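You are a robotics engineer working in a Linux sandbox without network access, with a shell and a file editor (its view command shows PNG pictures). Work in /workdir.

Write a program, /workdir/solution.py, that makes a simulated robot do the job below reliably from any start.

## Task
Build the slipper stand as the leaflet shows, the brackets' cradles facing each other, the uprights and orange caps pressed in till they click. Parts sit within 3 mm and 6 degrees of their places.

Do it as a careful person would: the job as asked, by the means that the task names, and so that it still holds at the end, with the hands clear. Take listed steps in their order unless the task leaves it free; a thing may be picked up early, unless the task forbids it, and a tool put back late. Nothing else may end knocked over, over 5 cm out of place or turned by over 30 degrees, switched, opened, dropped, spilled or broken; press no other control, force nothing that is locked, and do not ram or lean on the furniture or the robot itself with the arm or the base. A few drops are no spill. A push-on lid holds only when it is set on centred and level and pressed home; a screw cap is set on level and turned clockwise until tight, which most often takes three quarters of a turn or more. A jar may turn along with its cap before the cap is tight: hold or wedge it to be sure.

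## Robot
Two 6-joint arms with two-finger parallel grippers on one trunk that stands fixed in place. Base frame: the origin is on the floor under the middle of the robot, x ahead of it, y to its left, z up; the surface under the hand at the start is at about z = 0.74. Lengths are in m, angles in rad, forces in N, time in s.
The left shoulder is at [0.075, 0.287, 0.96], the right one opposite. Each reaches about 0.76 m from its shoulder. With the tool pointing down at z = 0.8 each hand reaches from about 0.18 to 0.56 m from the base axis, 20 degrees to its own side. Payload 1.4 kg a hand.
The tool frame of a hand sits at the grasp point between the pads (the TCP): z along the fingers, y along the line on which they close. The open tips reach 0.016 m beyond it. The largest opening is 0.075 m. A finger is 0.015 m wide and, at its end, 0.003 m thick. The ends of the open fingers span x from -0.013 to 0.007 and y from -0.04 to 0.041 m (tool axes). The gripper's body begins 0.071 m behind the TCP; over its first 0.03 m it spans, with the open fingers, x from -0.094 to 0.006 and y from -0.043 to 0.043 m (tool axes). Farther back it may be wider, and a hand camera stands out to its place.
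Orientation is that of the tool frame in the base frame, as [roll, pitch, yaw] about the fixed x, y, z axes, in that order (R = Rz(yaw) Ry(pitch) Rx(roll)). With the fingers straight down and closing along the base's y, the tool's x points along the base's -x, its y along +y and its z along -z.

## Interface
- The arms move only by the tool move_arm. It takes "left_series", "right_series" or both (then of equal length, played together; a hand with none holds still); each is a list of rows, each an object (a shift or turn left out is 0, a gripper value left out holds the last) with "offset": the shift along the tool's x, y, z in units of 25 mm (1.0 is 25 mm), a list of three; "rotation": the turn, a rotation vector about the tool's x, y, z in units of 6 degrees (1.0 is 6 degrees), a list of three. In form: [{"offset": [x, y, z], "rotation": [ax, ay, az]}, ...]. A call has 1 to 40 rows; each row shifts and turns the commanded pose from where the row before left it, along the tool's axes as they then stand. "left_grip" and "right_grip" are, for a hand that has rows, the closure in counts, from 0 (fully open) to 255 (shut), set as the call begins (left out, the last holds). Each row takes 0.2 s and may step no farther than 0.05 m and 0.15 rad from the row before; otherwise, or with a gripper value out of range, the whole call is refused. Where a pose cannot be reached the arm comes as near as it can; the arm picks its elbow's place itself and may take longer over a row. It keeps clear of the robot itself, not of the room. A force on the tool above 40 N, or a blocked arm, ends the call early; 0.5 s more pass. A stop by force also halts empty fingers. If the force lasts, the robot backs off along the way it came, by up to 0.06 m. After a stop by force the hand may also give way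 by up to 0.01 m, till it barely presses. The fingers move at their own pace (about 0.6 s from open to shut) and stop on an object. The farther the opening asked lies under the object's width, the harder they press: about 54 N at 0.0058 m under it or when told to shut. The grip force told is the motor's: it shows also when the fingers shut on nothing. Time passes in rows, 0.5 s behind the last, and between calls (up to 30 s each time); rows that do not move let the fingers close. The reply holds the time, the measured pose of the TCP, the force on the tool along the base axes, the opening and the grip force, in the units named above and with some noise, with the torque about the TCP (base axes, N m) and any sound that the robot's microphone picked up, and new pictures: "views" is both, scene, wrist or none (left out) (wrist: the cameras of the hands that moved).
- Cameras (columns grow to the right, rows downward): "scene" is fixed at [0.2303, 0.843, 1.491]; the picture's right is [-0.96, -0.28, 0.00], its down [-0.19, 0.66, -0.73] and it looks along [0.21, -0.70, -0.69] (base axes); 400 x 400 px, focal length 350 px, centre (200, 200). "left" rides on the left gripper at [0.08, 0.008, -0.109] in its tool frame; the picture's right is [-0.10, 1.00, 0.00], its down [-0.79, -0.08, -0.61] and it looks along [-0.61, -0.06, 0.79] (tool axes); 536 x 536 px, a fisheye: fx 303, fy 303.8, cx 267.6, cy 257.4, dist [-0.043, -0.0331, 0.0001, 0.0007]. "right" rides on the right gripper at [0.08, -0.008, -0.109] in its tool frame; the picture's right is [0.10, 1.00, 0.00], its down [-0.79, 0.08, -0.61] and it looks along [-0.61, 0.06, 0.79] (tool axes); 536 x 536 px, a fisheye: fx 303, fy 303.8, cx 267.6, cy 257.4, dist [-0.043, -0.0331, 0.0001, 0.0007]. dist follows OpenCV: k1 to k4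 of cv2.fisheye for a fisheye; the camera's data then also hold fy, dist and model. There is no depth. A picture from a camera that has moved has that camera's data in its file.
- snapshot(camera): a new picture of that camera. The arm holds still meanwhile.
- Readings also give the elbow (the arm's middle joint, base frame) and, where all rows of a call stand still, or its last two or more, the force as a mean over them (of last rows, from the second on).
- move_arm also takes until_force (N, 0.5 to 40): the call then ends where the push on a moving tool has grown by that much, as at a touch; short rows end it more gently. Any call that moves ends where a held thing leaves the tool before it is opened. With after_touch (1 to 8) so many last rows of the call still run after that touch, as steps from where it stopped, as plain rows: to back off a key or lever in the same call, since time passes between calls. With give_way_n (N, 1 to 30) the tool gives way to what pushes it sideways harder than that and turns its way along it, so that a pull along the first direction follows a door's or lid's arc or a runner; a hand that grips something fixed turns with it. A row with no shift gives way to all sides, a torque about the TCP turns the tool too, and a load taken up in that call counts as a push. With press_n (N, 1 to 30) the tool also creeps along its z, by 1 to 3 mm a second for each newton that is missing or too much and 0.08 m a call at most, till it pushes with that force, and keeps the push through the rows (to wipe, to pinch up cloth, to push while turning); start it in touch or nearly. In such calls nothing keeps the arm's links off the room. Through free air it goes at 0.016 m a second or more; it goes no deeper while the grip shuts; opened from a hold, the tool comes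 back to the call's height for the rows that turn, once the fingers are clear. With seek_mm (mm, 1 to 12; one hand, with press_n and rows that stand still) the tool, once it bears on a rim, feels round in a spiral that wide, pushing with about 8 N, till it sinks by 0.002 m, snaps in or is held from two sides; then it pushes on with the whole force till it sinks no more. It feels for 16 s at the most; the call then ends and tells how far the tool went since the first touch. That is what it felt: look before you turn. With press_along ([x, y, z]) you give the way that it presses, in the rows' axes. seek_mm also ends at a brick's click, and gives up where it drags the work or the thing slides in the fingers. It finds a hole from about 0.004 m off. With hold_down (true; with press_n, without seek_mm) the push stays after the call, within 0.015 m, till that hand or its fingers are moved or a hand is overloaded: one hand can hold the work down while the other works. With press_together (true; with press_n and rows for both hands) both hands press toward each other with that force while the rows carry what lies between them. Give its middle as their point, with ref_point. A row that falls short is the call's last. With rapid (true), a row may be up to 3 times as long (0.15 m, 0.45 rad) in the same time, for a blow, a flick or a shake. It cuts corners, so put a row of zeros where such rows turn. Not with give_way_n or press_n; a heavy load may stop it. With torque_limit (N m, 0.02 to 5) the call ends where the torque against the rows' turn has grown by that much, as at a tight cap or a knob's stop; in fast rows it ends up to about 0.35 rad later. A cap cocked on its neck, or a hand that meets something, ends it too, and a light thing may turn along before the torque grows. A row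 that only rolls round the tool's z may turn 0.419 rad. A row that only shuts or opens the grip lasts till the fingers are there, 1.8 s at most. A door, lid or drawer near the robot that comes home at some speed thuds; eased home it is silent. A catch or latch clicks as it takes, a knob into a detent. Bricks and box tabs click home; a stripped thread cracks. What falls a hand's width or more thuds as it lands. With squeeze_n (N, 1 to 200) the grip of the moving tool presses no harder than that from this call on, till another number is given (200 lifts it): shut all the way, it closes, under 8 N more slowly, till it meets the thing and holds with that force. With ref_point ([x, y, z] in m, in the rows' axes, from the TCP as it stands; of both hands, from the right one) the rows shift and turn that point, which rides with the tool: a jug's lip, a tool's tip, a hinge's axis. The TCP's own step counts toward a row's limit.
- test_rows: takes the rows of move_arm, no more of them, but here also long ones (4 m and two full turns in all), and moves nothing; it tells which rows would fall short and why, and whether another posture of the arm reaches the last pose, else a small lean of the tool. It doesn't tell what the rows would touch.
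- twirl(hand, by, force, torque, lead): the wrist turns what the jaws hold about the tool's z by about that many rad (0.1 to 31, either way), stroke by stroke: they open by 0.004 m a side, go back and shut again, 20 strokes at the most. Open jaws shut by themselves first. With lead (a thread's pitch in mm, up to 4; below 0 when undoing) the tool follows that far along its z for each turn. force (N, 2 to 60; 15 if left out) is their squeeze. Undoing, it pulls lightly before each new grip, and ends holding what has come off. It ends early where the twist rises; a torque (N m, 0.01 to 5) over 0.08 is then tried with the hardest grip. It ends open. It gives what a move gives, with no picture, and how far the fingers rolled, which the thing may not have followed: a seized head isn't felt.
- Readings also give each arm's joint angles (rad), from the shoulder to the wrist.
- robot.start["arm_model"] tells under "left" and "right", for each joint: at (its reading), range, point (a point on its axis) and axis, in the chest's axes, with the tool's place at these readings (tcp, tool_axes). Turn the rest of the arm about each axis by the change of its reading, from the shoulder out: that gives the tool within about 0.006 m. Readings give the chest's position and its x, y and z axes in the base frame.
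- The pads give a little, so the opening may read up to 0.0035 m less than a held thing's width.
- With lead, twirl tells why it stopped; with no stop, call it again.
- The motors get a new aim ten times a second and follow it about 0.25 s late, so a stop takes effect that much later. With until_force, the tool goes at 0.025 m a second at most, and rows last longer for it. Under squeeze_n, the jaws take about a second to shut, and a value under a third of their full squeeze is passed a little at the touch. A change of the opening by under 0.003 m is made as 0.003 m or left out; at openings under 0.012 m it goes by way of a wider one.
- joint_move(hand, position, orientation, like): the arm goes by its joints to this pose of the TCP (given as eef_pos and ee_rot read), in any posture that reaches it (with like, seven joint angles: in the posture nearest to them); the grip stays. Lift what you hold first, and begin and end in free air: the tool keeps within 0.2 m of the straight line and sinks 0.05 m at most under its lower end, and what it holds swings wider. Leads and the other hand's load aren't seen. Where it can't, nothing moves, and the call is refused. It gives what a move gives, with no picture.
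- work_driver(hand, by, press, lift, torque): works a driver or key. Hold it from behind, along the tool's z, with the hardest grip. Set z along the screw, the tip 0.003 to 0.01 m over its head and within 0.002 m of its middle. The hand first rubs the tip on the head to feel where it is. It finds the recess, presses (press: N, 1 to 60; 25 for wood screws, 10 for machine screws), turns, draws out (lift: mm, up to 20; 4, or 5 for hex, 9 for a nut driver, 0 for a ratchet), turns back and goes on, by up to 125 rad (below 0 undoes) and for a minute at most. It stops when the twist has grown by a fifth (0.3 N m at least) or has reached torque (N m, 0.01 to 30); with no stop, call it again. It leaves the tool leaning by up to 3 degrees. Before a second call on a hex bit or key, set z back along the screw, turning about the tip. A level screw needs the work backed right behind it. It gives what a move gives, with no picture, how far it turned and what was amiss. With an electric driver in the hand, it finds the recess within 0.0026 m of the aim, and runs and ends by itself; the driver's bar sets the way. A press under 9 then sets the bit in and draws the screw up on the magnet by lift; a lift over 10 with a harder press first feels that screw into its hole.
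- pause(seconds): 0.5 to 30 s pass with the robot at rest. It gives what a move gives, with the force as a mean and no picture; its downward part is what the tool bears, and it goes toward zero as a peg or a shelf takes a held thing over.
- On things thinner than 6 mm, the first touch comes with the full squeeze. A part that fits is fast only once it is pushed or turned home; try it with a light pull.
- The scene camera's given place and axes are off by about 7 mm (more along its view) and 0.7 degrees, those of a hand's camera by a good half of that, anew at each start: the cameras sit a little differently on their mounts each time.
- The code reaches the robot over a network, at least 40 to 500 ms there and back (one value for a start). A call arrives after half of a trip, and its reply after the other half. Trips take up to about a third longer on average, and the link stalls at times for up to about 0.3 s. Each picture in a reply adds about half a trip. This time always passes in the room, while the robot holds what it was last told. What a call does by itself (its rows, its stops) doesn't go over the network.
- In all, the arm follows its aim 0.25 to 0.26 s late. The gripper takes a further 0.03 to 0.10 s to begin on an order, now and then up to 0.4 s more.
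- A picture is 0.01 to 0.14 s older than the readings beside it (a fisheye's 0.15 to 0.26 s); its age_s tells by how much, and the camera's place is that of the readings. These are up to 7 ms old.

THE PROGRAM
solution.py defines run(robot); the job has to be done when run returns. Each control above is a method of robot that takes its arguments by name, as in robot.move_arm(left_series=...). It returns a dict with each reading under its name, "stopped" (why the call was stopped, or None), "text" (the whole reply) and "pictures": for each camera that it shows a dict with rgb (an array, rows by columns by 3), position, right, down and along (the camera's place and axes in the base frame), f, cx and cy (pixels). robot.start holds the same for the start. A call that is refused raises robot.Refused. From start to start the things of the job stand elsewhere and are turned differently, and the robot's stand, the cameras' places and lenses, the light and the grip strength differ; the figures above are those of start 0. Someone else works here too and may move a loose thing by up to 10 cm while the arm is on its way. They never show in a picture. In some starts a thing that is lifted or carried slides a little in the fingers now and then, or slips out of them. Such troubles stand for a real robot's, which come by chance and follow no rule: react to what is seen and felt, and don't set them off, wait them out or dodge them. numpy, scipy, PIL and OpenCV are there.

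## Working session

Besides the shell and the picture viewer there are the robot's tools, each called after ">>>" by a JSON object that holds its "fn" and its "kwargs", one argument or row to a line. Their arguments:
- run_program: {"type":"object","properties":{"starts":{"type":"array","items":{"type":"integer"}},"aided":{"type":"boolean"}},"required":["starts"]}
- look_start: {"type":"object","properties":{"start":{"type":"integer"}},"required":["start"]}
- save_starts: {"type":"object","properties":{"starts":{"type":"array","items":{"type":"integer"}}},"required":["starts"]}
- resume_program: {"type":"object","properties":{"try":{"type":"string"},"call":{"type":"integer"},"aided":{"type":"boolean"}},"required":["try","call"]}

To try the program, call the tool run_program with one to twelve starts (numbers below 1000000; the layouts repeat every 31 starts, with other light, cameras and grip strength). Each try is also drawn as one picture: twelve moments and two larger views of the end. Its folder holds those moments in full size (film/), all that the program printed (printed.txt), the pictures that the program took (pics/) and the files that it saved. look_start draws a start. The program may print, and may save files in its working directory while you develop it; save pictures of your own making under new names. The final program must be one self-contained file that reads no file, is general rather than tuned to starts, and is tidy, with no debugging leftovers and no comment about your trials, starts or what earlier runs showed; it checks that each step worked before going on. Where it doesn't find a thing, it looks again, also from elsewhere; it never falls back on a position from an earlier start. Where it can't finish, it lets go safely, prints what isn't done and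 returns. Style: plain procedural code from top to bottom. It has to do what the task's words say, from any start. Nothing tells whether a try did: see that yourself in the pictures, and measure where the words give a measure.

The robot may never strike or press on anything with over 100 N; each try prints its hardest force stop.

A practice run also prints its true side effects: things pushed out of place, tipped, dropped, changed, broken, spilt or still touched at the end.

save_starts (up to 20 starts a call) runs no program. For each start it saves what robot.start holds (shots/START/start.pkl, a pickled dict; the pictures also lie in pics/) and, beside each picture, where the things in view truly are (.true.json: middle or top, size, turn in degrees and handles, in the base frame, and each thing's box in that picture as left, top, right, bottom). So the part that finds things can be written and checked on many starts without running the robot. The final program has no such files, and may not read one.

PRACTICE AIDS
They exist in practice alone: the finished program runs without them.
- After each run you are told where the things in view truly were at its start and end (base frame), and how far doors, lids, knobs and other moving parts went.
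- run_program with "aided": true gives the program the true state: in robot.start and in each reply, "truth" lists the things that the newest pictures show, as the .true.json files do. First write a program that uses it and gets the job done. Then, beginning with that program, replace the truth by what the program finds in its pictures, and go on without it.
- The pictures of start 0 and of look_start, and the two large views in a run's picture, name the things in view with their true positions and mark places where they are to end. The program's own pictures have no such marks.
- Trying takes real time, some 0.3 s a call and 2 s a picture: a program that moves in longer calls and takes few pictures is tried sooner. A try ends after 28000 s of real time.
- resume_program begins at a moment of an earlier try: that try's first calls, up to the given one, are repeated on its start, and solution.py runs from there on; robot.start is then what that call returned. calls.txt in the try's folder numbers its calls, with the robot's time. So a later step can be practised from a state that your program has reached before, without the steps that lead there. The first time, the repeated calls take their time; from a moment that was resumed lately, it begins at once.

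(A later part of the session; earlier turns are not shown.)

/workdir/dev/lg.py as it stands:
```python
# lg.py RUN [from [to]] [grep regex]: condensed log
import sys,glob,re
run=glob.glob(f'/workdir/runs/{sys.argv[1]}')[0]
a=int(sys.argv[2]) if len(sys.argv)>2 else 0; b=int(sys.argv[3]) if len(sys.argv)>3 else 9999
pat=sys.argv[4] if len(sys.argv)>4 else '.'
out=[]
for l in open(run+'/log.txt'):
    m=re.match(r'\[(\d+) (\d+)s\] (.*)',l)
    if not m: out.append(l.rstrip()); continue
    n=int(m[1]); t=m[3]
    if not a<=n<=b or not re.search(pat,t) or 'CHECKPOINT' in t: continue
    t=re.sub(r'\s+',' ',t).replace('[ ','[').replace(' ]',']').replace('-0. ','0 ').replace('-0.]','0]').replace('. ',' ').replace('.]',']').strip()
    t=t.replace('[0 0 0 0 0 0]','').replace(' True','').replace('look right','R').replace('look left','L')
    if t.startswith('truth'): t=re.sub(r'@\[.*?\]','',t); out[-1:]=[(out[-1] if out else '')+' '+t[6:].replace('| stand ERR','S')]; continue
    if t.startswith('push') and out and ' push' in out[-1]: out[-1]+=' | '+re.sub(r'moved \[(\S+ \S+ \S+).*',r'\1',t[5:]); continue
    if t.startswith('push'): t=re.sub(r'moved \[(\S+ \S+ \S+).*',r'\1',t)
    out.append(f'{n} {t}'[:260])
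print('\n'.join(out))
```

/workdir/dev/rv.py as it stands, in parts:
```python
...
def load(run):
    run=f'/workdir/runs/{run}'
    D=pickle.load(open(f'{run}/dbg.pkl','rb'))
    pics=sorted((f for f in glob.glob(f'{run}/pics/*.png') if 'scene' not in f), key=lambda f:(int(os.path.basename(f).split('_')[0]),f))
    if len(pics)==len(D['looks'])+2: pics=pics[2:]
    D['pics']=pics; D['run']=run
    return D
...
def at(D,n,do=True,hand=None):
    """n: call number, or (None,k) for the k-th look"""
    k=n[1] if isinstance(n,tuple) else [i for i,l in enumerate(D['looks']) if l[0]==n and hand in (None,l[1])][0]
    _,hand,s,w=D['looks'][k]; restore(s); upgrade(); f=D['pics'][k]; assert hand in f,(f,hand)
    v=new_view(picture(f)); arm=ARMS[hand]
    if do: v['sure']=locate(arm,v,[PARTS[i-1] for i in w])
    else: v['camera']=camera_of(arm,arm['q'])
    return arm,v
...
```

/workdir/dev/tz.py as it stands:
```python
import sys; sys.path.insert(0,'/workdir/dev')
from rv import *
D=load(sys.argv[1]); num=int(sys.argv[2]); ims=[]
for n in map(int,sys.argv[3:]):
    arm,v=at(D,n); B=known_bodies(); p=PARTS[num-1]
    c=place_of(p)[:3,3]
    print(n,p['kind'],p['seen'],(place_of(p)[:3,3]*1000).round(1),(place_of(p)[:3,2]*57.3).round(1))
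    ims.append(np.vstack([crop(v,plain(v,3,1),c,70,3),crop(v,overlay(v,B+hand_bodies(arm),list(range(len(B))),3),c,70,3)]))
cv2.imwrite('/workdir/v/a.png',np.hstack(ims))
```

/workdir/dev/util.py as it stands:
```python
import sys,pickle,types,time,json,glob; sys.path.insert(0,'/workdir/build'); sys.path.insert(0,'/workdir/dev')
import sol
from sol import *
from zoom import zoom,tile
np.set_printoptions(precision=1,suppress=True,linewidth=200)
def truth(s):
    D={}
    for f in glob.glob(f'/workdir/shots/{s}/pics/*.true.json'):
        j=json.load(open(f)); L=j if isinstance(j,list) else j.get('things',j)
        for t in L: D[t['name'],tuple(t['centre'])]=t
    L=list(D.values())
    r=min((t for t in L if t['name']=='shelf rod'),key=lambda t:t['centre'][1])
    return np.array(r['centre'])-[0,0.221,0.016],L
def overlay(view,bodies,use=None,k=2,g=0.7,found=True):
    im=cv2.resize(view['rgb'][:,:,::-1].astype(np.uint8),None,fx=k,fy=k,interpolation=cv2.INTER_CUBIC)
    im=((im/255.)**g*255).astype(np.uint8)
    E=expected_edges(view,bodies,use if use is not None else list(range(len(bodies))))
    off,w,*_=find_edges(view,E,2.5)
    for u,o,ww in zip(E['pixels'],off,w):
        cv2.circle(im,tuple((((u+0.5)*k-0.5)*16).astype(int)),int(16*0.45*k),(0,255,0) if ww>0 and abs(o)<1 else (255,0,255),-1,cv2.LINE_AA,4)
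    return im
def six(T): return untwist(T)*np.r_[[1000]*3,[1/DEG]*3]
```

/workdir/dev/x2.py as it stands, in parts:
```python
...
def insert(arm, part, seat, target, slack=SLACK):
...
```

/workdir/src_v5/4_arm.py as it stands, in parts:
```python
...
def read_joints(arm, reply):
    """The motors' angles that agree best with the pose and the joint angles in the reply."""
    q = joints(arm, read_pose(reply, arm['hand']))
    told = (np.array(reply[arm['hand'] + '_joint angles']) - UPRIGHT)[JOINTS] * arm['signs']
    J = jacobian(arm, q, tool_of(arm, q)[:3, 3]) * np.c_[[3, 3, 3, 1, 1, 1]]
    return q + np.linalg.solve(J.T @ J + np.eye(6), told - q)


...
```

```bash
cd /workdir && cat src/8_handle.py
```

```text
# ---------------------------------------------------------------- handling

SLACKS = {kind: np.r_[np.array(place) / 1000, np.array(turn) * DEG] for kind, place, turn in (
    ('tube', (0.5, 0.5, 1.5), (0.8, 0.8, 4)), ('bracket', (0.5, 0.5, 1.5), (1, 0.5, 0.25)),
    ('rod', (1, 0.6, 1.5), (0.4, 4, 0.4)), ('cap', (0.5, 0.5, 1.5), (2, 2, 5)), ('hand', (1, 1, 1), (1.5, 1.5, 2)))}
# How far above its place a part may be and yet be guided by its seat.
ENGAGED = {'tube': 0.012, 'bracket': 0.007, 'rod': 0.007, 'cap': 0.006}
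TOPS = {'tube': 0.075 * Z, 'cap': 0.008 * Z}
# A picture tells little of how far away a tip is, so the later tries at a seat aim farther off and nearer.
TRIES = np.array([0, 0, -2, 2, -4, 4, 0, -6, 6, 0]) / 1000
ROD_SLOPE = 5 * DEG
TOE = np.array([0.0055, 0, 0.0143])
MOST_LEAD = 0.215


def is_held(arm):
    """Whether the part is still between the fingers; if not, it is lost."""
    part = arm['held']
    if part is not None and arm['width'] < 0.004:
        lose(part)
        arm['held'] = None
    return arm['held'] is not None


def withdraw(arm, opening):
    send(arm, [arm['aim']] * 3, opening)
    return glide(arm, backed(tool_of(arm), 0.05))


def pick(arm, part, grasp):
    """Takes a part and lifts it; says whether the hand has it."""
    width, origin = float(thickness(part['kind'], inv(grasp))), np.zeros(3)
    part.update(fresh=False, firm=False)
    if not travel(arm, backed(part['pose'] @ grasp, 0.05), width + 0.016):
        return False
    for distance in (0.022, 0.008):
        if not look(arm, part)['sure'] or is_missing(part):
            return False
        glide(arm, backed(part['pose'] @ grasp, distance))
    settle(arm, backed(part['pose'] @ grasp, 0.006), origin, 2 * SLACKS['hand'])
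    settle(arm, part['pose'] @ grasp, origin, SLACKS['hand'], 4)
    send(arm, [arm['aim']] * 4, 0)
    if abs(arm['width'] + 0.001 - width) > 0.004:
        withdraw(arm, width + 0.016)
        return False
    look(arm, part)
    offset = untwist(inv(tool_of(arm)) @ part['pose'] @ grasp) * (1, 0, 1, 0, 1, 0)
    part.update(arm=arm, hold=twist(offset) @ inv(grasp), taken=twist(offset) @ inv(grasp), rides=False)
    arm['held'] = part
    glide(arm, raised(tool_of(arm), 0.04), 0.008)
    return is_held(arm)


def lower(arm, goal, tip, slack, depth):
    """Goes down to just past the goal in small steps, till the part is held up. Close over the rim it waits till it
    is centred; in the hole it lets that guide it."""
    stalls = waits = 0
    for _ in range(24):
        miss = miss_of(arm, goal, tip)
        gap = -miss[2] - depth
        if miss[2] > 0.001 or stalls >= (4 if gap < -0.002 and -miss[2] > 0.006 else 2):
            break
        wait = depth and 0.0005 < gap < 0.005 and waits < 4 and norm(miss[:2] / slack[:2]) > 1.8
        step = miss * np.r_[[gap > -0.002] * 2, 1, 1, 1, 1]
        step[2] = 0 if wait else -0.003 if gap > -0.003 else -0.005
        if not nudge(arm, step, tip, slack if wait else np.r_[slack[:2], 0.0008, slack[3:]]):
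            break
        waits += wait
        stalls = stalls + 1 if not wait and miss_of(arm, goal, tip)[2] < miss[2] + 0.001 else 0


def push(arm, force, point):
    """Bears down at a point on the tool, by commanding each joint as far on as it will give under that force.
    Says whether the arm could: too long a lead counts as a blocked arm."""
    give = jacobian(arm, arm['q'], carry(tool_of(arm), [point])[0])[2] * -force / STIFFNESS
    arm['sense'] = np.clip(give / 0.01, -1, 1)
    aim = arm['q'] + give + lag_of(arm, arm['sense'])
    lead = norm((tool_of(arm, aim) - tool_of(arm))[:3, 3])
    return lead < MOST_LEAD and aim[2] > 0.4 and send(arm, np.linspace(arm['aim'], aim, 3)[1:])


def press(arm, point, forces, stray):
    """Presses harder and harder till there is a click or the point strays; says whether it clicked."""
    start = tool_of(arm)
    for force in forces:
        miss = miss_of(arm, start, point)
        if 'snap' in arm['heard'] or norm(miss[:2]) > stray or miss[2] > 0.03 or norm(miss[3:]) > 5 * DEG:
            break
        if not push(arm, force, point):
            break
    return 'snap' in arm['heard']


def tipped(T, short, angle):
    """A rod's pose, drawn back from the wall at its tip, with the other end raised."""
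    tip, axis = carry(T, [TIPS['rod']])[0], T[:3, 2]
    return pose(tip + short * axis, angle * np.cross(axis, Z)) @ pose(-tip) @ T


def feel(part, view, rise):
    """A part that stands on a rim is higher by rise than was thought; the picture then tells how far out it is."""
    tool = tool_of(part['arm'])
    T = tried(part, raised(place_of(part), rise), pose(tool[:3, 3]), spread((2, 2, 0.2), 0.5), [view], (8, 5, 3))[1]
    part['hold'] = part['taken'] = inv(tool) @ T


def put(arm, part, seat):
    """Takes the held part to a seat and lowers it in, a rod with its tip first; says whether it went in.
    What has to click there is pressed."""
    kind, depth = part['kind'], seat['depth']
    slack = SLACKS[kind] if depth else 2 * SLACKS['hand']

    def goal(height):
        T = tipped(seat_pose(seat), 0.005, ROD_SLOPE) if kind == 'rod' and seat['final'] else seat_pose(seat)
        return pose(aside + height * Z) @ T @ inv(part['hold'])

    def tip():
        return carry(part['hold'], [TIPS[kind]])[0]

    def height():
        return -miss_of(arm, goal(0), tip())[2]

    arm['heard'] = ''
    for attempt, farther in enumerate(TRIES):
        sight = unit((carry(tool_of(arm), [tip()])[0] - camera_of(arm, arm['q'])[:3, 3]) * (1, 1, 0))
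        aside = farther * sight + RANDOM.normal(0, 0.001 * (attempt > 5), 3) * (1, 1, 0)
        if attempt == 0 or norm(miss_of(arm, goal(depth + 0.012), tip())[:3]) > 0.02:
            look(arm)
            seat.update(suited(arm, seat)[1])
            if not travel(arm, goal(depth + 0.02)) and is_held(arm):
                continue
            if is_held(arm) and look(arm)['sure']:
                glide(arm, goal(depth + 0.009), 0.006)
        if not is_held(arm):
            return False
        if not look(arm)['sure']:
            glide(arm, raised(tool_of(arm), 0.04))
            continue
        settle(arm, goal(depth + 0.007), tip(), slack * (3, 3, 3, 1.5, 1.5, 1.5), 4)
        lower(arm, goal(0.002 if kind == 'rod' else 0 if seat['final'] or not depth else 0.005), tip(), slack, depth)
        if not depth or not is_held(arm):
            return is_held(arm)
        if kind != 'rod' and (seat['final'] or height() > ENGAGED[kind]):
            press(arm, tip(), (5, 9), 0.012)
            if seat['final'] and kind in TOPS and height() < ENGAGED[kind]:
                press(arm, tip(), range(13, 30, 3), 0.008)
            push(arm, 0, tip())
        if 'snap' in arm['heard'] or not is_held(arm):
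            return is_held(arm)
        view = look(arm)
        astray = norm(miss_of(arm, goal(0), tip())[:2] - aside[:2])
        if -0.008 < height() < ENGAGED[kind] and astray < (0.006 if kind == 'rod' else 0.011):
            return True
        if kind in TOPS and view['sure'] and -0.004 < height() - depth < 0.015:
            feel(part, view, depth - 0.0003 - height())
        glide(arm, raised(tool_of(arm), depth + 0.008 - height()), 0.006)
    return False


def lay_down(arm, seat):
    """Slides a rod's tip up to the wall of its cradle, and lowers the other end into the cradle opposite."""
    for angle in (ROD_SLOPE, 0):
        glide(arm, raised(tipped(seat_pose(seat), -0.004, angle), 0.001) @ inv(arm['held']['hold']), 0.004)


def let_go(arm, seat):
    """Opens the fingers, draws back and looks. The part rests as its seat makes it, about where it was held."""
    part, T = arm['held'], seat_pose(seat)
    push(arm, 0, np.zeros(3))
    off = untwist(inv(pose(T[:3, 3])) @ place_of(part) @ inv(T) @ pose(T[:3, 3]))
    if norm(off[:3]) < 0.015:
        off *= (0, 0, part['kind'] != 'rod' and off[2] > 0.002, 0, 0, 0) if seat['depth'] else (1, 1, 0, 0, 0, 1)
    part.update(pose=shifted(pose(T[:3, 3]), off) @ T, arm=None, rides=seat['rides'], clicked='snap' in arm['heard'])
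    part['stops'].append(T[:3, 3])
    arm['held'] = None
    withdraw(arm, arm['width'] + 0.016)
    part['fresh'] = look(arm, part)['sure'] and not is_missing(part)


def set_aside(arm, seats):
    """Leaves the held part in one of these seats or in some other free one."""
    part = arm['held']
    for _, seat in sorted((suited(arm, s) for s in seats + half_way_seats(part)), key=first)[:3]:
        if put(arm, part, seat) or not is_held(arm):
            break
    if is_held(arm):
        let_go(arm, seat)


def make_move(move):
    """Takes a part to a seat, or, where it won't go in, sets it down elsewhere."""
    arm, part, seat = move['arm'], move['part'], move['seat']
    home = new_seat(part['pose'], DEPTHS[part['kind']] * part['firm'])
    if not pick(arm, part, move['grasp']):
        arm['failures'].append(home['pose'][:3, 3])
    elif put(arm, part, seat):
        if seat['final'] and part['kind'] == 'rod':
            lay_down(arm, seat)
        if is_held(arm):
            let_go(arm, seat)
    elif is_held(arm):
        arm['failures'].append(seat_pose(seat)[:3, 3])
        set_aside(arm, [home])


def press_home(part):
    """Presses a part that stands in its seat down with the tips of the shut fingers, till it clicks."""
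    def top():
        return pose(carry(part['pose'], [TOPS[part['kind']]])[0])

    turns, ways = aimed(*(grid(np.arange(-120, 121, 10), np.arange(10, 46, 5)) * DEG).T) @ pose(-TOE), []
    for arm in ARMS.values():
        tools = top() @ turns
        q = joints_for(arm, np.array([tools, raised(tools, 0.03)]))
        cost = strain(arm, q).sum(0) + 30 * (1 + tools[:, 2, 2]) + 20 * q[0, :, 4] ** 2 + 0.5 * arm['parked']
        cost[clearance(arm_balls(arm, q[0], 0), obstacles(arm, part))[0] < 0.003] = np.inf
        ways.append((cost.min(), arm, turns[cost.argmin()]))
    cost, arm, turn = min(ways, key=first)
    part['fresh'] = False
    if np.isinf(cost) or not travel(arm, raised(top() @ turn, 0.03)):
        return
    send(arm, [arm['aim']] * 2, 0)
    for height in (0.014, 0.007):
        if not look(arm, part)['sure'] or is_missing(part):
            return
        glide(arm, raised(top() @ turn, height), 0.006)
    settle(arm, raised(top() @ turn, 0.006), TOE, SLACKS['hand'] * (1, 1, 2, 2, 2, 2))
    arm['heard'] = ''
    lower(arm, raised(top() @ turn, -0.004), TOE, SLACKS['hand'], 0.006)
    part['presses'] += 1
    part['clicked'] = press(arm, TOE, range(8, 37, 4), 0.0045) or part['presses'] > 3
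    push(arm, 0, TOE)
    glide(arm, raised(tool_of(arm), 0.03))


# ---------------------------------------------------------------- the job

def take_stock(kind):
    """Marks as done the parts of a kind that are home; returns the seats that are still to be filled."""
    seats = []
    for seat in final_seats(kind):
        for part in (p for p in PARTS if p['kind'] == kind and not p['done']):
            if part['clicked'] if kind in TOPS else part['fresh']:
                if sits_in(part, seat, 0.02 if part['clicked'] else 0.004):
                    part.update(done=True, rides=True, firm=kind != 'rod')
                    part['pose'] = seat_pose(seat) if part['firm'] else part['pose']
        if not any(p['kind'] == kind and p['done'] and sits_in(p, seat, 0.02) for p in PARTS):
            seats.append(seat)
    return seats


def survey(kind):
    """Looks at both ends of the stand and takes back what isn't seen in its place; says whether all is well."""
    parts = [p for p in PARTS if p['kind'] == kind]
    for y in (-0.1, 0.1) if ARMS['left']['parked'] else (0.1, -0.1):
        for view in view_of(carry(PARTS[0]['pose'], [(0, y, parts[0]['pose'][2, 3])])[0], 0.25):
            for part in parts:
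                count, found = part['seen'] = tried(part, part['pose'], *leeway(part), [view], (3, 2.5))[2]
                if count > 20 and found < (0.25 if part['clicked'] else 0.55) * count:
                    part.update(done=False, fresh=False, firm=False, clicked=False)
    return all(part['done'] for part in parts)


def fit_all(kind):
    """Brings all parts of a kind home; says whether that worked."""
    for _ in range(24):
        if not take_stock(kind) and survey(kind):
            return True
        seats = take_stock(kind)
        if not seats:
            continue
        parts = [p for p in PARTS if p['kind'] == kind and not p['done']]
        known = [p for p in parts if p['pose'] is not None]
        lost = [p for p in parts if p['pose'] is None and p['searches'] < (1 if known else 2)]
        standing = [p for p in known if kind in TOPS and sits_in(p, seats[0], ENGAGED[kind])]
        if lost:
            search(lost[0])
        elif standing:
            press_home(standing[0]) if standing[0]['fresh'] else inspect(standing[0])
        elif known:
            move = best_move(known, seats[0])
            if not move['part']['fresh']:
                inspect(move['part'])
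            elif np.isfinite(move['cost']):
                make_move(move)
            else:
                inspect(known[RANDOM.integers(len(known))])
        else:
            break
    return not take_stock(kind)


def get_bearings(robot):
    """Finds the board and the parts, and lets each hand learn where it truly is."""
    for hand in ('left', 'right'):
        ARMS[hand] = new_arm(robot, hand)
    new_part('bottom', pose(STAND_X * X))
    for x, y in HOLDERS:
        new_part('tube', pose((x, y, 0.075)))
    for y in FORKS:
        new_part('rod', pose((0, y, 0.016), Y * np.pi / 2))
    for kind in ['bracket'] * 2 + ['cap'] * 4:
        new_part(kind)
    board, score = find_board(*scene_picture(robot.start))
    for arm in ARMS.values():
        arm['board'] = board
    for arm in ARMS.values():
        park(arm)
    board, score = max((board, score), find_board(*scene_picture(robot.snapshot(camera='scene'))), key=lambda b: b[1])
    for arm in ARMS.values():
        arm['board'] = board
    for point, distance in (((0, 0.22, 0), 0.33), ((0, 0.33, 0), 0.26), ((-0.08, 0.2, 0), 0.22)):
        view_of(np.array(point), distance)
    pick_out([view for point, distance in (((0, -0.2, 0), 0.33), ((-0.08, -0.36, 0), 0.3), ((0.1, -0.33, 0), 0.3))
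              for view in view_of(np.array(point), distance)])


def clear_hands():
    """Sets down what a hand still holds, and takes both arms out of the way."""
    for arm in ARMS.values():
        if is_held(arm):
            set_aside(arm, [])
        park(arm)


def run(robot):
    steps = ['tube', 'bracket', 'rod', 'cap']
    try:
        get_bearings(robot)
        while steps and fit_all(steps[0]):
            steps.pop(0)
    except robot.Refused as refusal:
        print('The robot refused a call:', refusal)
    clear_hands()
    print('Not fitted: the ' + 's, the '.join(steps) + 's.' if steps else 'The stand is built.')
```

```bash
cd /workdir && python dev/lg.py 017_start15 60 112 | cut -c1-260; cat dev/dbg.py | head -70; cat dev/insp.py dev/rv.py
```

```text
60 settle [-0.8 -1.6 -2 0.1 0.3 -0.1] -> [-0.7 -0.1 -0.7 0.3 0.2 -0.1] n 1
64 settle [0.8 -0.4 -6.5 0.3 0.2 -0.1] -> [0.3 -0.4 -1.3 -0.2 0.3 0.1] n 4
66 R 0.82 jump [0.4 0 -0.1] stand [0 0.1 0] | tube4 52/52 [0.1 0.6 0 -0.3 0 0] tube4 ERR[0.2 -0.4 0.2] y-90.0 t0 S[-0.3 -0.8 0]
67 PICK w 0.012
68 R 0.87 jump [0.1 0.5 -0.1] stand [0 0.1 0] | tube4 61/64 [0 -0.1 0 0.1 0 0] tube4 ERR[-0.2 0 0.3] y-90.0 t1 S[-0.3 -0.7 0]
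69 travel right 7s miss [2.6 1.6 -2.3] q [62 36 69 40 -3 3] w 0.012
70 R 0.81 jump [-0.2 0.5 0.5] stand [0.1 0.1 -0.1] | tube4 40/45 [0 0 0 -0.1 0 0] tube4 ERR[-0.9 -0.4 -0.6] y-21.0 t0 S[-0.1 -0.6 0]
72 R 0.80 jump [1.4 -0.7 -0.5] stand [0 0.1 0] | tube4 39/45 [0 0 0.1 0 0 0] tube4 ERR[-1.3 -0.5 -0.6] y-22.0 t1 S[-0.1 -0.5 0]
74 settle [0.9 5.5 2.1 0.9 -0.1 0] -> [-0.8 0.8 2.4 0 -0.2 1.2] n 2
77 lower (-0.9 -0.7 -25.7) (-0.4 -0.7 -25.6) (-1.3 -0.7 -25.5) end [-1.3 -0.7 -25.5 -0.5 -0.4 2] F [-0.4 -0.7 2.5]
78 push 5 -6.5 -9.2 -17 | 9 -0.9 -0.7 -1.5
79 PRESS False
80 push 13 -1.9 -0.1 -0.7 | 16 -2.4 -0.4 -1.4 | 19 -0.5 -1.2 -2 | 22 -0.4 0.6 -0.5 | 25 -1.1 -1.8 -5.7 | 28 -0.4 0.3 -1.2
85 PRESS False
86 push 0 7.3 2.3 9
87 R 0.80 jump [0.3 -0.5 0.2] stand [0.4 -1.2 0.1] | tube4 28/47 [-0.1 -0.2 -0.1 0.1 0 0] tube4 ERR[-1.6 -3.1 -1.2] y-28.0 t3 S[-0.8 -0.8 0]
87 PUT
88 push 0 1.2 -0.5 0.3
91 R 0.82 jump [0.1 0 0] stand [0.2 0.1 0] | tube4 48/60 [0.2 0.1 0 -0.1 -0.1 0] tube4 ERR[-0.3 -0.4 4.1] y-24.0 t0 S[-0.6 -0.7 0]
91 MOVED tube4 fresh
93 travel left 14s miss [0.9 0.7 0.9] q [-29 5 99 67 1 5] w 0.0298
95 L 0.91 jump [-0.2 -0.4 0.1] stand [0.1 0.3 0] | tube4 21/44 [-0.1 0.3 0 0 -0.1 0] tube4 ERR[-0.4 -0.1 4.1] y-24.0 t0 S[-0.5 -0.4 0]
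95 PRESS_HOME None
96 travel left 4s miss [0.8 1.3 0.9] q [-54 15 92 74 1 21] w 0.03
97 L 0.86 jump [0.7 -0.1 -0.8] stand [0.2 0.1 0]
98 travel left 5s miss [-0.4 -0.3 -0.8] q [-17 -1 110 73 0 -22] w 0.03
99 L 0.91 jump [-0.5 0.3 1.4] stand [-0.1 0 0]
99 LOST tube4
99 PICK_OUT 2 cpu 1 tube4 None;
99 INSPECT tube4 [([115, -345, 75, -10, 0, 0, 0, 10, 0], 0), ([115, -345, 75, 0, 0, 10, 0, 10, 0], 0), ([115, -345, 75, 0, 0, -10, 0, -10, 0], 0)]
100 travel left 5s miss [1.6 2.2 1.6] q [-25 13 106 63 0 19] w 0.03
101 L 0.92 jump [0 0.4 -0.4] stand [-0.1 0.1 0]
102 travel left 3s miss [-0.4 -7.9 -1.3] q [-39 23 91 67 -2 6] w 0.03
103 L 0.59 jump [0.1 0.4 -0.5] stand [0 0 0]
103 PICK_OUT 2 cpu 1 tube4 None;
104 travel left 6s miss [-1.9 1.5 1.3] q [-17 24 94 72 1 -2] w 0.03
105 L 0.76 jump [1.3 -0.1 -0.5] stand [0 0 0]
105 PICK_OUT 3 cpu 2 tube4 [100, 429, 24, -10, 2, -2, -2, -10, 0];
105 SEARCH
105 PLAN tube5 right cost 11.7 grasp [-1 0 33 13 150 -4] to [-62 153 101 0 0 70] final cpu 1
107 travel right 14s miss [-1.1 -1.5 -0.2] q [-15 15 106 26 -6 -3] w 0.0281
108 R 0.72 jump [0.1 -0.3 0.9] stand [0 0 0] | tube5 71/71 [0.1 -0.2 0.1 -0.1 0.1 0] tube5 ERR[0.1 -0.2 0.1] y-90.0 t0 S[4.5 27.8 0]
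110 R 0.74 jump [-0.2 0.5 -0.6] stand [0 0 0] | tube5 75/76 [0.2 -0.1 0.2 -0.1 0.1 0] tube5 ERR[0.3 -0.2 0.3] y-90.0 t0 S[4.5 27.8 0]
112 settle [0.4 1 -3.4 0.2 0.2 0.2] -> [1.4 0.8 0.4 0 -0.4 0.3] n 1


# ================================================================ DEV ONLY
import copy, pickle, time, functools, traceback
np.set_printoptions(precision=1, suppress=True, linewidth=220)
DBG = dict(n=0, t=0.0, looks=[], calls=[], checks={})
def six(T): return untwist(T) * np.r_[[1000] * 3, [1 / DEG] * 3]
def mm(v): return np.asarray(v) * np.r_[[1000] * 3, [1 / DEG] * 3][:len(v)]
LOG = []
def say(*a): LOG.append(' '.join(['[%d %.0fs]' % (DBG['n'], DBG['t'])] + [str(x) for x in a]))
def snapshot_state():
    robots = {h: a.pop('robot') for h, a in ARMS.items()}
    extra = {k: globals()[k] for k in ('SEATS', 'VIEWS', 'HOME') if k in globals() and k != 'VIEWS'}
    s = pickle.dumps((ARMS, PARTS, extra))
    for h, r in robots.items(): ARMS[h]['robot'] = r
    return s
def restore_state(s, robot):
    a, p, extra = pickle.loads(s)
    ARMS.clear(); ARMS.update(a); PARTS[:] = p
    for k, v in extra.items():
        g = globals()[k]; g.clear(); (g.update if isinstance(g, dict) else g.extend)(v)
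    for arm in ARMS.values(): arm['robot'] = robot
def checkpoint(name):
    DBG['checks'][name] = (DBG['n'], snapshot_state()); say('CHECKPOINT', name)
class Proxy:
    def __init__(s, r): s.r = r; s.start = r.start; s.Refused = r.Refused
    def __getattr__(s, name):
        def call(**k):
            rep = getattr(s.r, name)(**k); DBG['n'] += 1; DBG['t'] = rep.get('time_s', DBG['t'])
            DBG['calls'].append((DBG['n'], name, {a: b for a, b in rep.items() if a not in ('pictures',)},
                                 {h: (a['aim'].copy(), a['sense'].copy()) for h, a in ARMS.items()}))
            if 'truth' in rep: DBG['truth'] = rep['truth']
            tail = [l for l in rep['text'].split('\n') if l and not l.startswith(('left_', 'right_', 'time_s', 'chest', 'left joints', 'right joints', 'stops so far'))]
            if name != 'snapshot' and tail: say('TEXT', name, ' / '.join(tail)[:300])
            return rep
        return call
def wrap(name):
    def deco(f):
        old = globals()[name]; globals()[name] = functools.partial(f, old); return f
    return deco
@wrap('locate')
def _locate(old, arm, view, watched=()):
    DBG['looks'].append((DBG['n'], arm['hand'], snapshot_state(), [p['number'] for p in watched]))
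    ps = [PARTS[0]] + [p for p in PARTS[1:] if p['pose'] is not None and (p['arm'] is arm or any(p is w for w in watched))]
    was = [(p['pose'] if p['arm'] is None else p['hold']).copy() for p in ps]
    before = tool_of(arm); ok = old(arm, view, watched)
    def diff(a, b): return mm(np.r_[b[:3, 3] - a[:3, 3], untwist(b @ inv(a))[3:]])
    say('look', arm['hand'], ok, '%.2f' % view['share'], 'jump', -mm(miss_of(arm, before, np.zeros(3)))[:3], 'stand', diff(was[0], ps[0]['pose'])[[0, 1, 5]],
        *['| %s%d %d/%d %s' % (p['kind'], p['number'], p['seen'][1], p['seen'][0], diff(w, p['pose'] if p['arm'] is None else p['hold'])) for p, w in zip(ps[1:], was[1:])])
    return ok
def dump():
    pickle.dump(DBG, open('dbg.pkl', 'wb')); open('log.txt', 'w').write('\n'.join(LOG) + '\n')
def truth_of(name):
    b = DBG.get('board')
    return [(mm(np.array(t['centre']) - b), t['yaw'], t['tilt']) for t in DBG.get('truth', []) if name in t['name']]
# insp.py RUN part n n [n..] : identify a part from these looks, from the pose it had at the first, and by pick_out
import sys; sys.path.insert(0,'/workdir/dev')
from rv import *
D=load(sys.argv[1]); num=int(sys.argv[2])
for g in sys.argv[3:]:
    ns=[int(n) for n in g.split(',')]; views=[]; T=None
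    for n in ns:
        arm,v=at(D,n); views.append(v); T=PARTS[num-1]['pose'] if T is None else T
    p=PARTS[num-1]; p['pose']=None; t=time.process_time()
    if T is not None:
        identify(p,line_of(p['kind'],T),views); print(g,'from',six_(T),str(DEBUG[-1][:3]).replace('np.float64',''),'%.0fs'%(time.process_time()-t))
    else:
        DEBUG.clear(); pick_out(views); print(g,'search',None if p['pose'] is None else six_(p['pose']),str([d[:2] for d in DEBUG if d[0][1]>0]).replace('np.float64',''),'%.0fs'%(time.process_time()-t))
# review looks of a run
import sys; sys.path.insert(0,'/workdir/dev')
from util import *
from PIL import Image
import os
def load(run):
    run=f'/workdir/runs/{run}'
    D=pickle.load(open(f'{run}/dbg.pkl','rb'))
    pics=sorted((f for f in glob.glob(f'{run}/pics/*.png') if 'scene' not in f), key=lambda f:(int(os.path.basename(f).split('_')[0]),f))
    if len(pics)==len(D['looks'])+2: pics=pics[2:]
    D['pics']=pics; D['run']=run
    return D
def picture(f):
    j=json.load(open(f[:-4]+'.json')); j['rgb']=np.array(Image.open(f).convert('RGB')); return j
def restore(s):
    a,p,extra=pickle.loads(s); ARMS.clear(); ARMS.update(a); PARTS[:]=p
    for k,v in extra.items():
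        g=getattr(sol,k); g.clear(); (g.update if isinstance(g,dict) else g.extend)(v)
def upgrade():
    for p in PARTS:
        if 'firm' not in p: p['firm']=p['done'] or p['kind'] in('tube','rod') and p['pose'] is not None and p['arm'] is None and p['hold'] is None
def at(D,n,do=True,hand=None):
    """n: call number, or (None,k) for the k-th look"""
    k=n[1] if isinstance(n,tuple) else [i for i,l in enumerate(D['looks']) if l[0]==n and hand in (None,l[1])][0]
    _,hand,s,w=D['looks'][k]; restore(s); upgrade(); f=D['pics'][k]; assert hand in f,(f,hand)
    v=new_view(picture(f)); arm=ARMS[hand]
    if do: v['sure']=locate(arm,v,[PARTS[i-1] for i in w])
    else: v['camera']=camera_of(arm,arm['q'])
    return arm,v
def crop(v,im,p,r,k):
    u=project(v,carry(inv(v['camera']),[p]))[0]; u=np.clip(u,r,536-r).astype(int)
    return im[(u[1]-r)*k:(u[1]+r)*k,(u[0]-r)*k:(u[0]+r)*k]
def plain(v,k,g=0.7):
    im=cv2.resize(v['rgb'][:,:,::-1].astype(np.uint8),None,fx=k,fy=k,interpolation=cv2.INTER_CUBIC)
    return ((im/255.)**g*255).astype(np.uint8)
def wire(v,im,shape,T,k,col=(0,255,0)):
    eye=carry(inv(T),[v['camera'][:3,3]])[0]
    for s in shape:
        front=s['planes'][:,:3]@eye+s['planes'][:,3]>0
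        for a,b,f,g in s['edges']:
            if (front[f] or front[g]) and (front[f]!=front[g] or s['planes'][f,:3]@s['planes'][g,:3]<0.5):
                P=carry(T,np.linspace(s['corners'][a],s['corners'][b],max(2,int(norm(s['corners'][a]-s['corners'][b])/0.0015))))
                way=unit(P-v['camera'][:3,3]); d=cast([(shape,T)],v['camera'][:3,3],way)[0]
                P=P[d>norm(P-v['camera'][:3,3],axis=1)-0.0005]
                for u in project(v,carry(inv(v['camera']),P)): cv2.circle(im,tuple((((u+0.5)*k-0.5)*16).astype(int)),14,col,-1,cv2.LINE_AA,4)
    return im
```

```bash
cd /workdir && grep -E '^\[(7[2-9]|8[0-9]|9[0-5]) ' runs/017_start15/log.txt | cut -c1-230; python - <<'E'
import sys; sys.path.insert(0,'dev')
from rv import *
D=load('017_start15')
np.set_printoptions(precision=1,suppress=True,linewidth=200)
arm,v=at(D,72)
for n,name,rep,st in D['calls']:
    if 71<=n<=88 and name!='snapshot':
        q=read_joints(arm,rep); print(n,(q*1000).round(),'lag',((st['right'][0]-q)*1000).round(),rep['right_ft_force'],rep['right_eef_pos'])
print(arm['lag']*1000)
E
```

```text
[72 152s] look right True 0.80 jump [ 1.4 -0.7 -0.5] stand [-0.   0.1 -0. ] | tube4 39/45 [ 0.  -0.   0.1  0.   0.  -0. ]
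[72 152s]    truth tube4 ERR[-1.3 -0.5 -0.6]@[-62 150 127] y-22.0 t1 | stand ERR[-0.1 -0.5  0. ]
[74 155s]   settle [ 0.9  5.5  2.1  0.9 -0.1  0. ] -> [-0.8  0.8  2.4 -0.  -0.2  1.2] n 2 True
[77 158s]   lower (-0.9 -0.7 -25.7) (-0.4 -0.7 -25.6) (-1.3 -0.7 -25.5) end [ -1.3  -0.7 -25.5  -0.5  -0.4   2. ] F [-0.4 -0.7  2.5]
[78 159s]   push 5 moved [ -6.5  -9.2 -17.   -1.8   1.4   0. ] F [ 0.4 -0.4  2.1] w 0.012
[79 160s]   push 9 moved [-0.9 -0.7 -1.5 -0.1  0.2 -0. ] F [ 0.5  0.3 10.7] w 0.012
[79 160s] PRESS False
[80 161s]   push 13 moved [-1.9 -0.1 -0.7 -0.1  0.1  0. ] F [ 0.3  1.  14.1] w 0.012
[81 162s]   push 16 moved [-2.4 -0.4 -1.4 -0.2  0.2  0.1] F [ 0.6  1.5 18.3] w 0.012
[82 163s]   push 19 moved [-0.5 -1.2 -2.  -0.2  0.1 -0.1] F [ 1.2  1.1 20.8] w 0.012
[83 164s]   push 22 moved [-0.4  0.6 -0.5  0.  -0.1 -0.2] F [ 0.2  1.8 25.4] w 0.012
[84 166s]   push 25 moved [-1.1 -1.8 -5.7 -0.6  0.3 -0.3] F [ 1.4  0.8 26.1] w 0.012
[85 167s]   push 28 moved [-0.4  0.3 -1.2 -0.1 -0.  -0.2] F [ 0.4  0.6 29.8] w 0.012
[85 167s] PRESS False
[86 168s]   push 0 moved [ 7.3  2.3  9.   0.9 -1.1 -0.4] F [0.6 0.4 0.6] w 0.012
[87 168s] look right True 0.80 jump [ 0.3 -0.5  0.2] stand [ 0.4 -1.2  0.1] | tube4 28/47 [-0.1 -0.2 -0.1  0.1 -0.  -0. ]
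[87 168s]    truth tube4 ERR[-1.6 -3.1 -1.2]@[-64 149 107] y-28.0 t3 | stand ERR[-0.8 -0.8  0. ]
[87 168s] PUT True
[88 170s]   push 0 moved [ 1.2 -0.5  0.3  0.1  0.1 -0.1] F [0.8 1.  0.4] w 0.012
[91 174s] look right True 0.82 jump [ 0.1 -0.  -0. ] stand [ 0.2  0.1 -0. ] | tube4 48/60 [ 0.2  0.1 -0.  -0.1 -0.1 -0. ]
[91 174s]    truth tube4 ERR[-0.3 -0.4  4.1]@[-62 153 102] y-24.0 t0 | stand ERR[-0.6 -0.7  0. ]
[91 174s] MOVED tube4  fresh
[93 188s]   travel left True 14s miss [0.9 0.7 0.9] q [-29   5  99  67   1   5] w 0.0298
[95 189s] look left True 0.91 jump [-0.2 -0.4  0.1] stand [0.1 0.3 0. ] | tube4 21/44 [-0.1  0.3 -0.  -0.  -0.1  0. ]
[95 189s]    truth tube4 ERR[-0.4 -0.1  4.1]@[-62 153 102] y-24.0 t0 | stand ERR[-0.5 -0.4  0. ]
[95 189s] PRESS_HOME None
71 [1073.  653. 1241.  672.  -46.   59.] lag [  0.  16. -75.  22.   8. -17.] [-0.2, -0.4, 1.6] [0.302, 0.1666, 0.9235]
73 [1072.  654. 1243.  661.  -44.   71.] lag [-7. 29. -3. -5. 11. -0.] [0.0, -0.4, 1.0] [0.3028, 0.1681, 0.9231]
74 [1071.  652. 1241.  656.  -44.   79.] lag [ -6.  31.   0. -15.  11.   4.] [2.6, 5.5, 0.9] [0.3039, 0.1698, 0.9257]
75 [1071.  651. 1241.  653.  -44.   84.] lag [ -6. -31.  -0. -17.  11.   8.] [1.7, 3.8, -0.4] [0.3042, 0.1707, 0.9261]
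76 [1072.  654. 1244.  651.  -44.   89.] lag [ -6. -34.  -3. -15.  10.  13.] [0.4, -0.7, 0.2] [0.3037, 0.1704, 0.9239]
77 [1070.  654. 1245.  649.  -44.   93.] lag [ -4.  31.  -4. -13.  11.  14.] [-0.4, -0.7, 2.5] [0.3045, 0.1699, 0.9236]
78 [1073.  672. 1272.  649.  -51.   93.] lag [ -8.  20. -31. -13.  17.  13.] [0.4, -0.4, 2.1] [0.2983, 0.1647, 0.9056]
79 [1073.  675. 1278.  648.  -53.   94.] lag [ 1. 39.  1. 68.  8. -2.] [0.5, 0.3, 10.7] [0.2972, 0.1635, 0.9023]
80 [1075.  677. 1279.  651.  -53.   96.] lag [-0. 78. 42. 83.  4. -3.] [0.3, 1.0, 14.1] [0.2956, 0.1628, 0.9007]
81 [1078.  678. 1283.  653.  -53.   98.] lag [ -3. 102.  58. 107.   4.  -7.] [0.6, 1.5, 18.3] [0.2935, 0.1626, 0.8987]
82 [1079.  680. 1288.  652.  -54.   99.] lag [ -0. 119.  65. 130.   6.  -6.] [1.2, 1.1, 20.8] [0.2923, 0.1617, 0.8961]
83 [1080.  682. 1290.  649.  -50.  102.] lag [  2. 136.  78. 151.   5.  -9.] [0.2, 1.8, 25.4] [0.292, 0.1619, 0.8949]
84 [1082.  693. 1292.  648.  -47.  107.] lag [ -0. 144.  92. 167.   3. -15.] [1.4, 0.8, 26.1] [0.2911, 0.1612, 0.8888]
85 [1084.  695. 1293.  646.  -44.  112.] lag [  1. 160. 104. 188.   2. -16.] [0.4, 0.6, 29.8] [0.2907, 0.1617, 0.8873]
86 [1079.  674. 1281.  637.  -37.  111.] lag [  7. 210. 128. 205.  -4. -10.] [0.6, 0.4, 0.6] [0.2971, 0.1657, 0.9026]
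88 [1075.  672. 1281.  636.  -37.  110.] lag [ 8. 14. -5.  5. -6.  4.] [0.8, 1.0, 0.4] [0.2989, 0.1651, 0.9034]
[[ -8.5 -32.4 -34.8 -16.2 -13.4 -12. ]
 [ 11.1  30.9  13.2  23.2  19.   15.6]]
```

```bash
cd /workdir && python dev/insp.py 017_start15 4 97,99 97 99 95 91; python dev/tz.py 017_start15 4 91 95 97 99
```

```text
97,99 from [-62, 153, 106, 0, 0, 10, -9, 3, 0] [([-63, 153, 101, 0, 0, 10, -1, -10, 0], (6.9)), ([-62, 153, 104, 0, 0, -10, 2, 10, 0], (1.5)), ([-62, 153, 106, 10, -2, 0, -2, -10, 0], 0)] 0s
97 from [-62, 153, 106, 0, 0, 10, -9, 3, 0] [([-68, 152, 111, 0, 0, 10, -3, -9, 0], (11.8)), ([-64, 152, 109, 0, 0, -10, 3, 9, 0], (7.3)), ([-62, 153, 106, 10, -2, 0, -2, -10, 0], 0)] 0s
99 from [-62, 153, 106, 0, 0, 10, -9, 3, 0] [([-63, 153, 102, 0, 0, 10, -2, -10, 0], (1.8)), ([-63, 153, 103, 0, 0, -10, 2, 10, 0], (1.7)), ([-62, 153, 106, 10, -2, 0, -2, -10, 0], 0)] 0s
95 from [-62, 153, 106, 0, 0, 10, -9, 3, 0] [([-63, 153, 103, 0, 0, 10, -2, -10, 0], (2.9)), ([-64, 154, 105, 0, 0, -10, 3, 10, 0], 0), ([-62, 153, 106, 10, -2, 0, -2, -10, 0], 0)] 0s
91 from [-62, 153, 106, 0, 0, 10, -9, 3, 0] [([-59, 158, 98, 0, 0, 10, -5, -9, 0], (24.3)), ([-61, 154, 102, 0, 0, -10, 4, 9, 0], (14.5)), ([-62, 153, 106, 9, -4, 0, -4, -9, 0], 0)] 0s
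91 tube (np.float64(60.0), np.float64(48.0)) [-62.3 152.6 106.1] [-0.1  0.1 57.3]
95 tube (np.float64(44.0), np.float64(21.0)) [-62.4 152.9 106.1] [-0.2  0.1 57.3]
97 tube (np.float64(0.0), np.float64(0.0)) [-62.2 153.  106.1] [-0.2  0.1 57.3]
99 tube (np.float64(0.0), np.float64(0.0)) [-62.4 153.  106.1] [-0.2  0.1 57.3]
```

View /workdir/v/a.png

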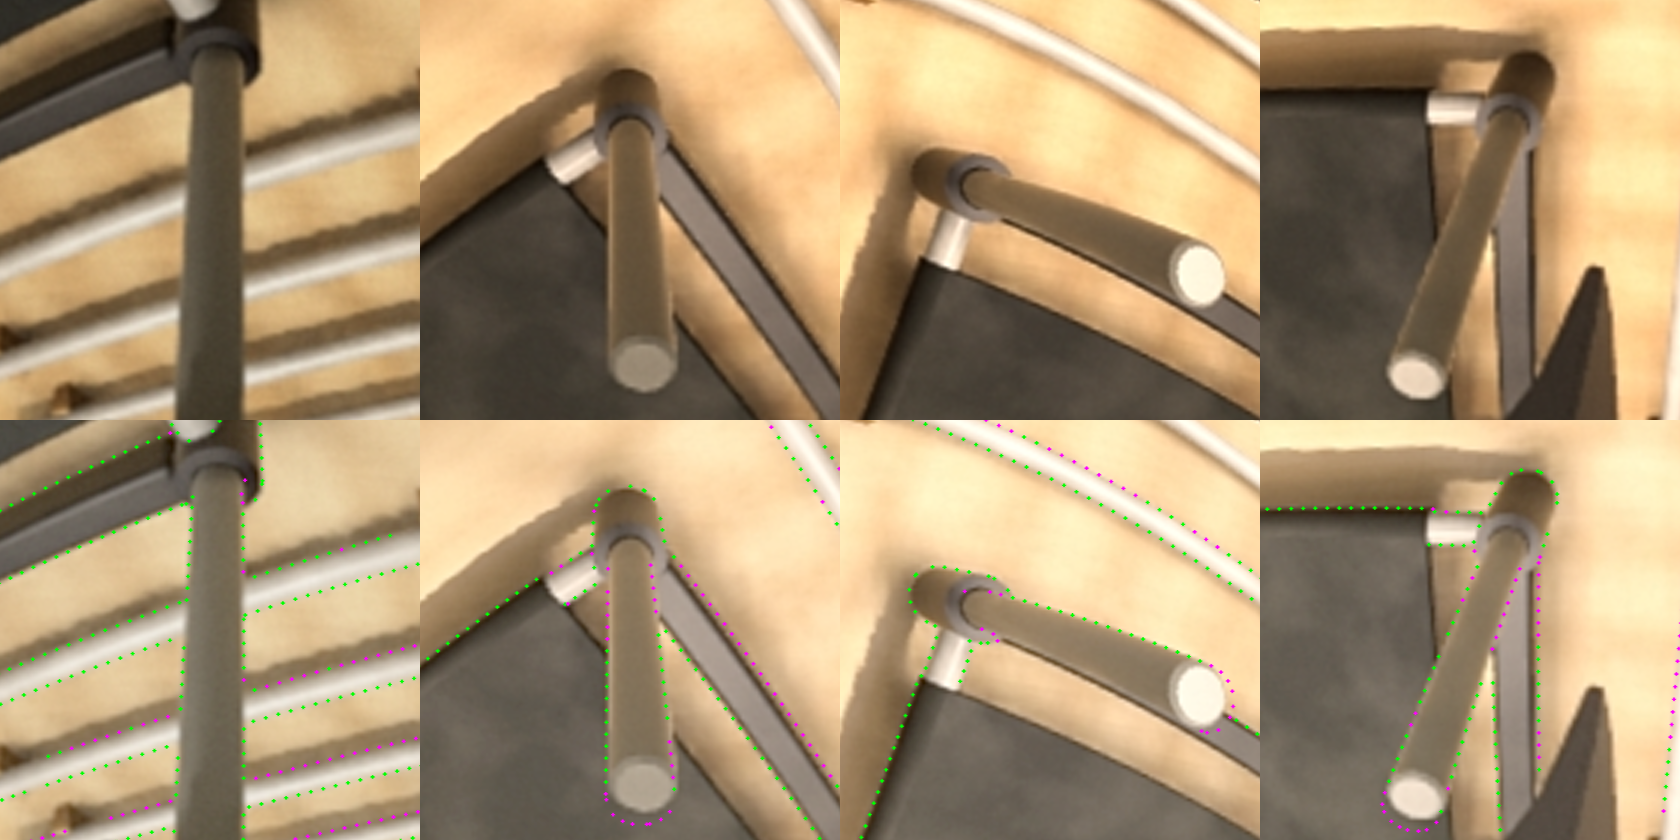

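```bash
cd /workdir && cat dev/ed.py && python - <<'E'
import sys; sys.path.insert(0,'dev')
from ed import *
f='3_sight.py' if False else 'src/3_sight.py'
import inspect as I; print(I.getsource(sub))
E
```

```text
def sub(f,a,b):
    f='/workdir/'+f; s=open(f).read(); assert s.count(a)==1,(f,a,s.count(a)); open(f,'w').write(s.replace(a,b))
def between(f,a,b,new):
    f='/workdir/'+f; s=open(f).read(); i=s.index(a); j=s.index(b,i) if b else len(s); open(f,'w').write(s[:i]+new+s[j:])
def sub(f,a,b):
    f='/workdir/'+f; s=open(f).read(); assert s.count(a)==1,(f,a,s.count(a)); open(f,'w').write(s.replace(a,b))
```

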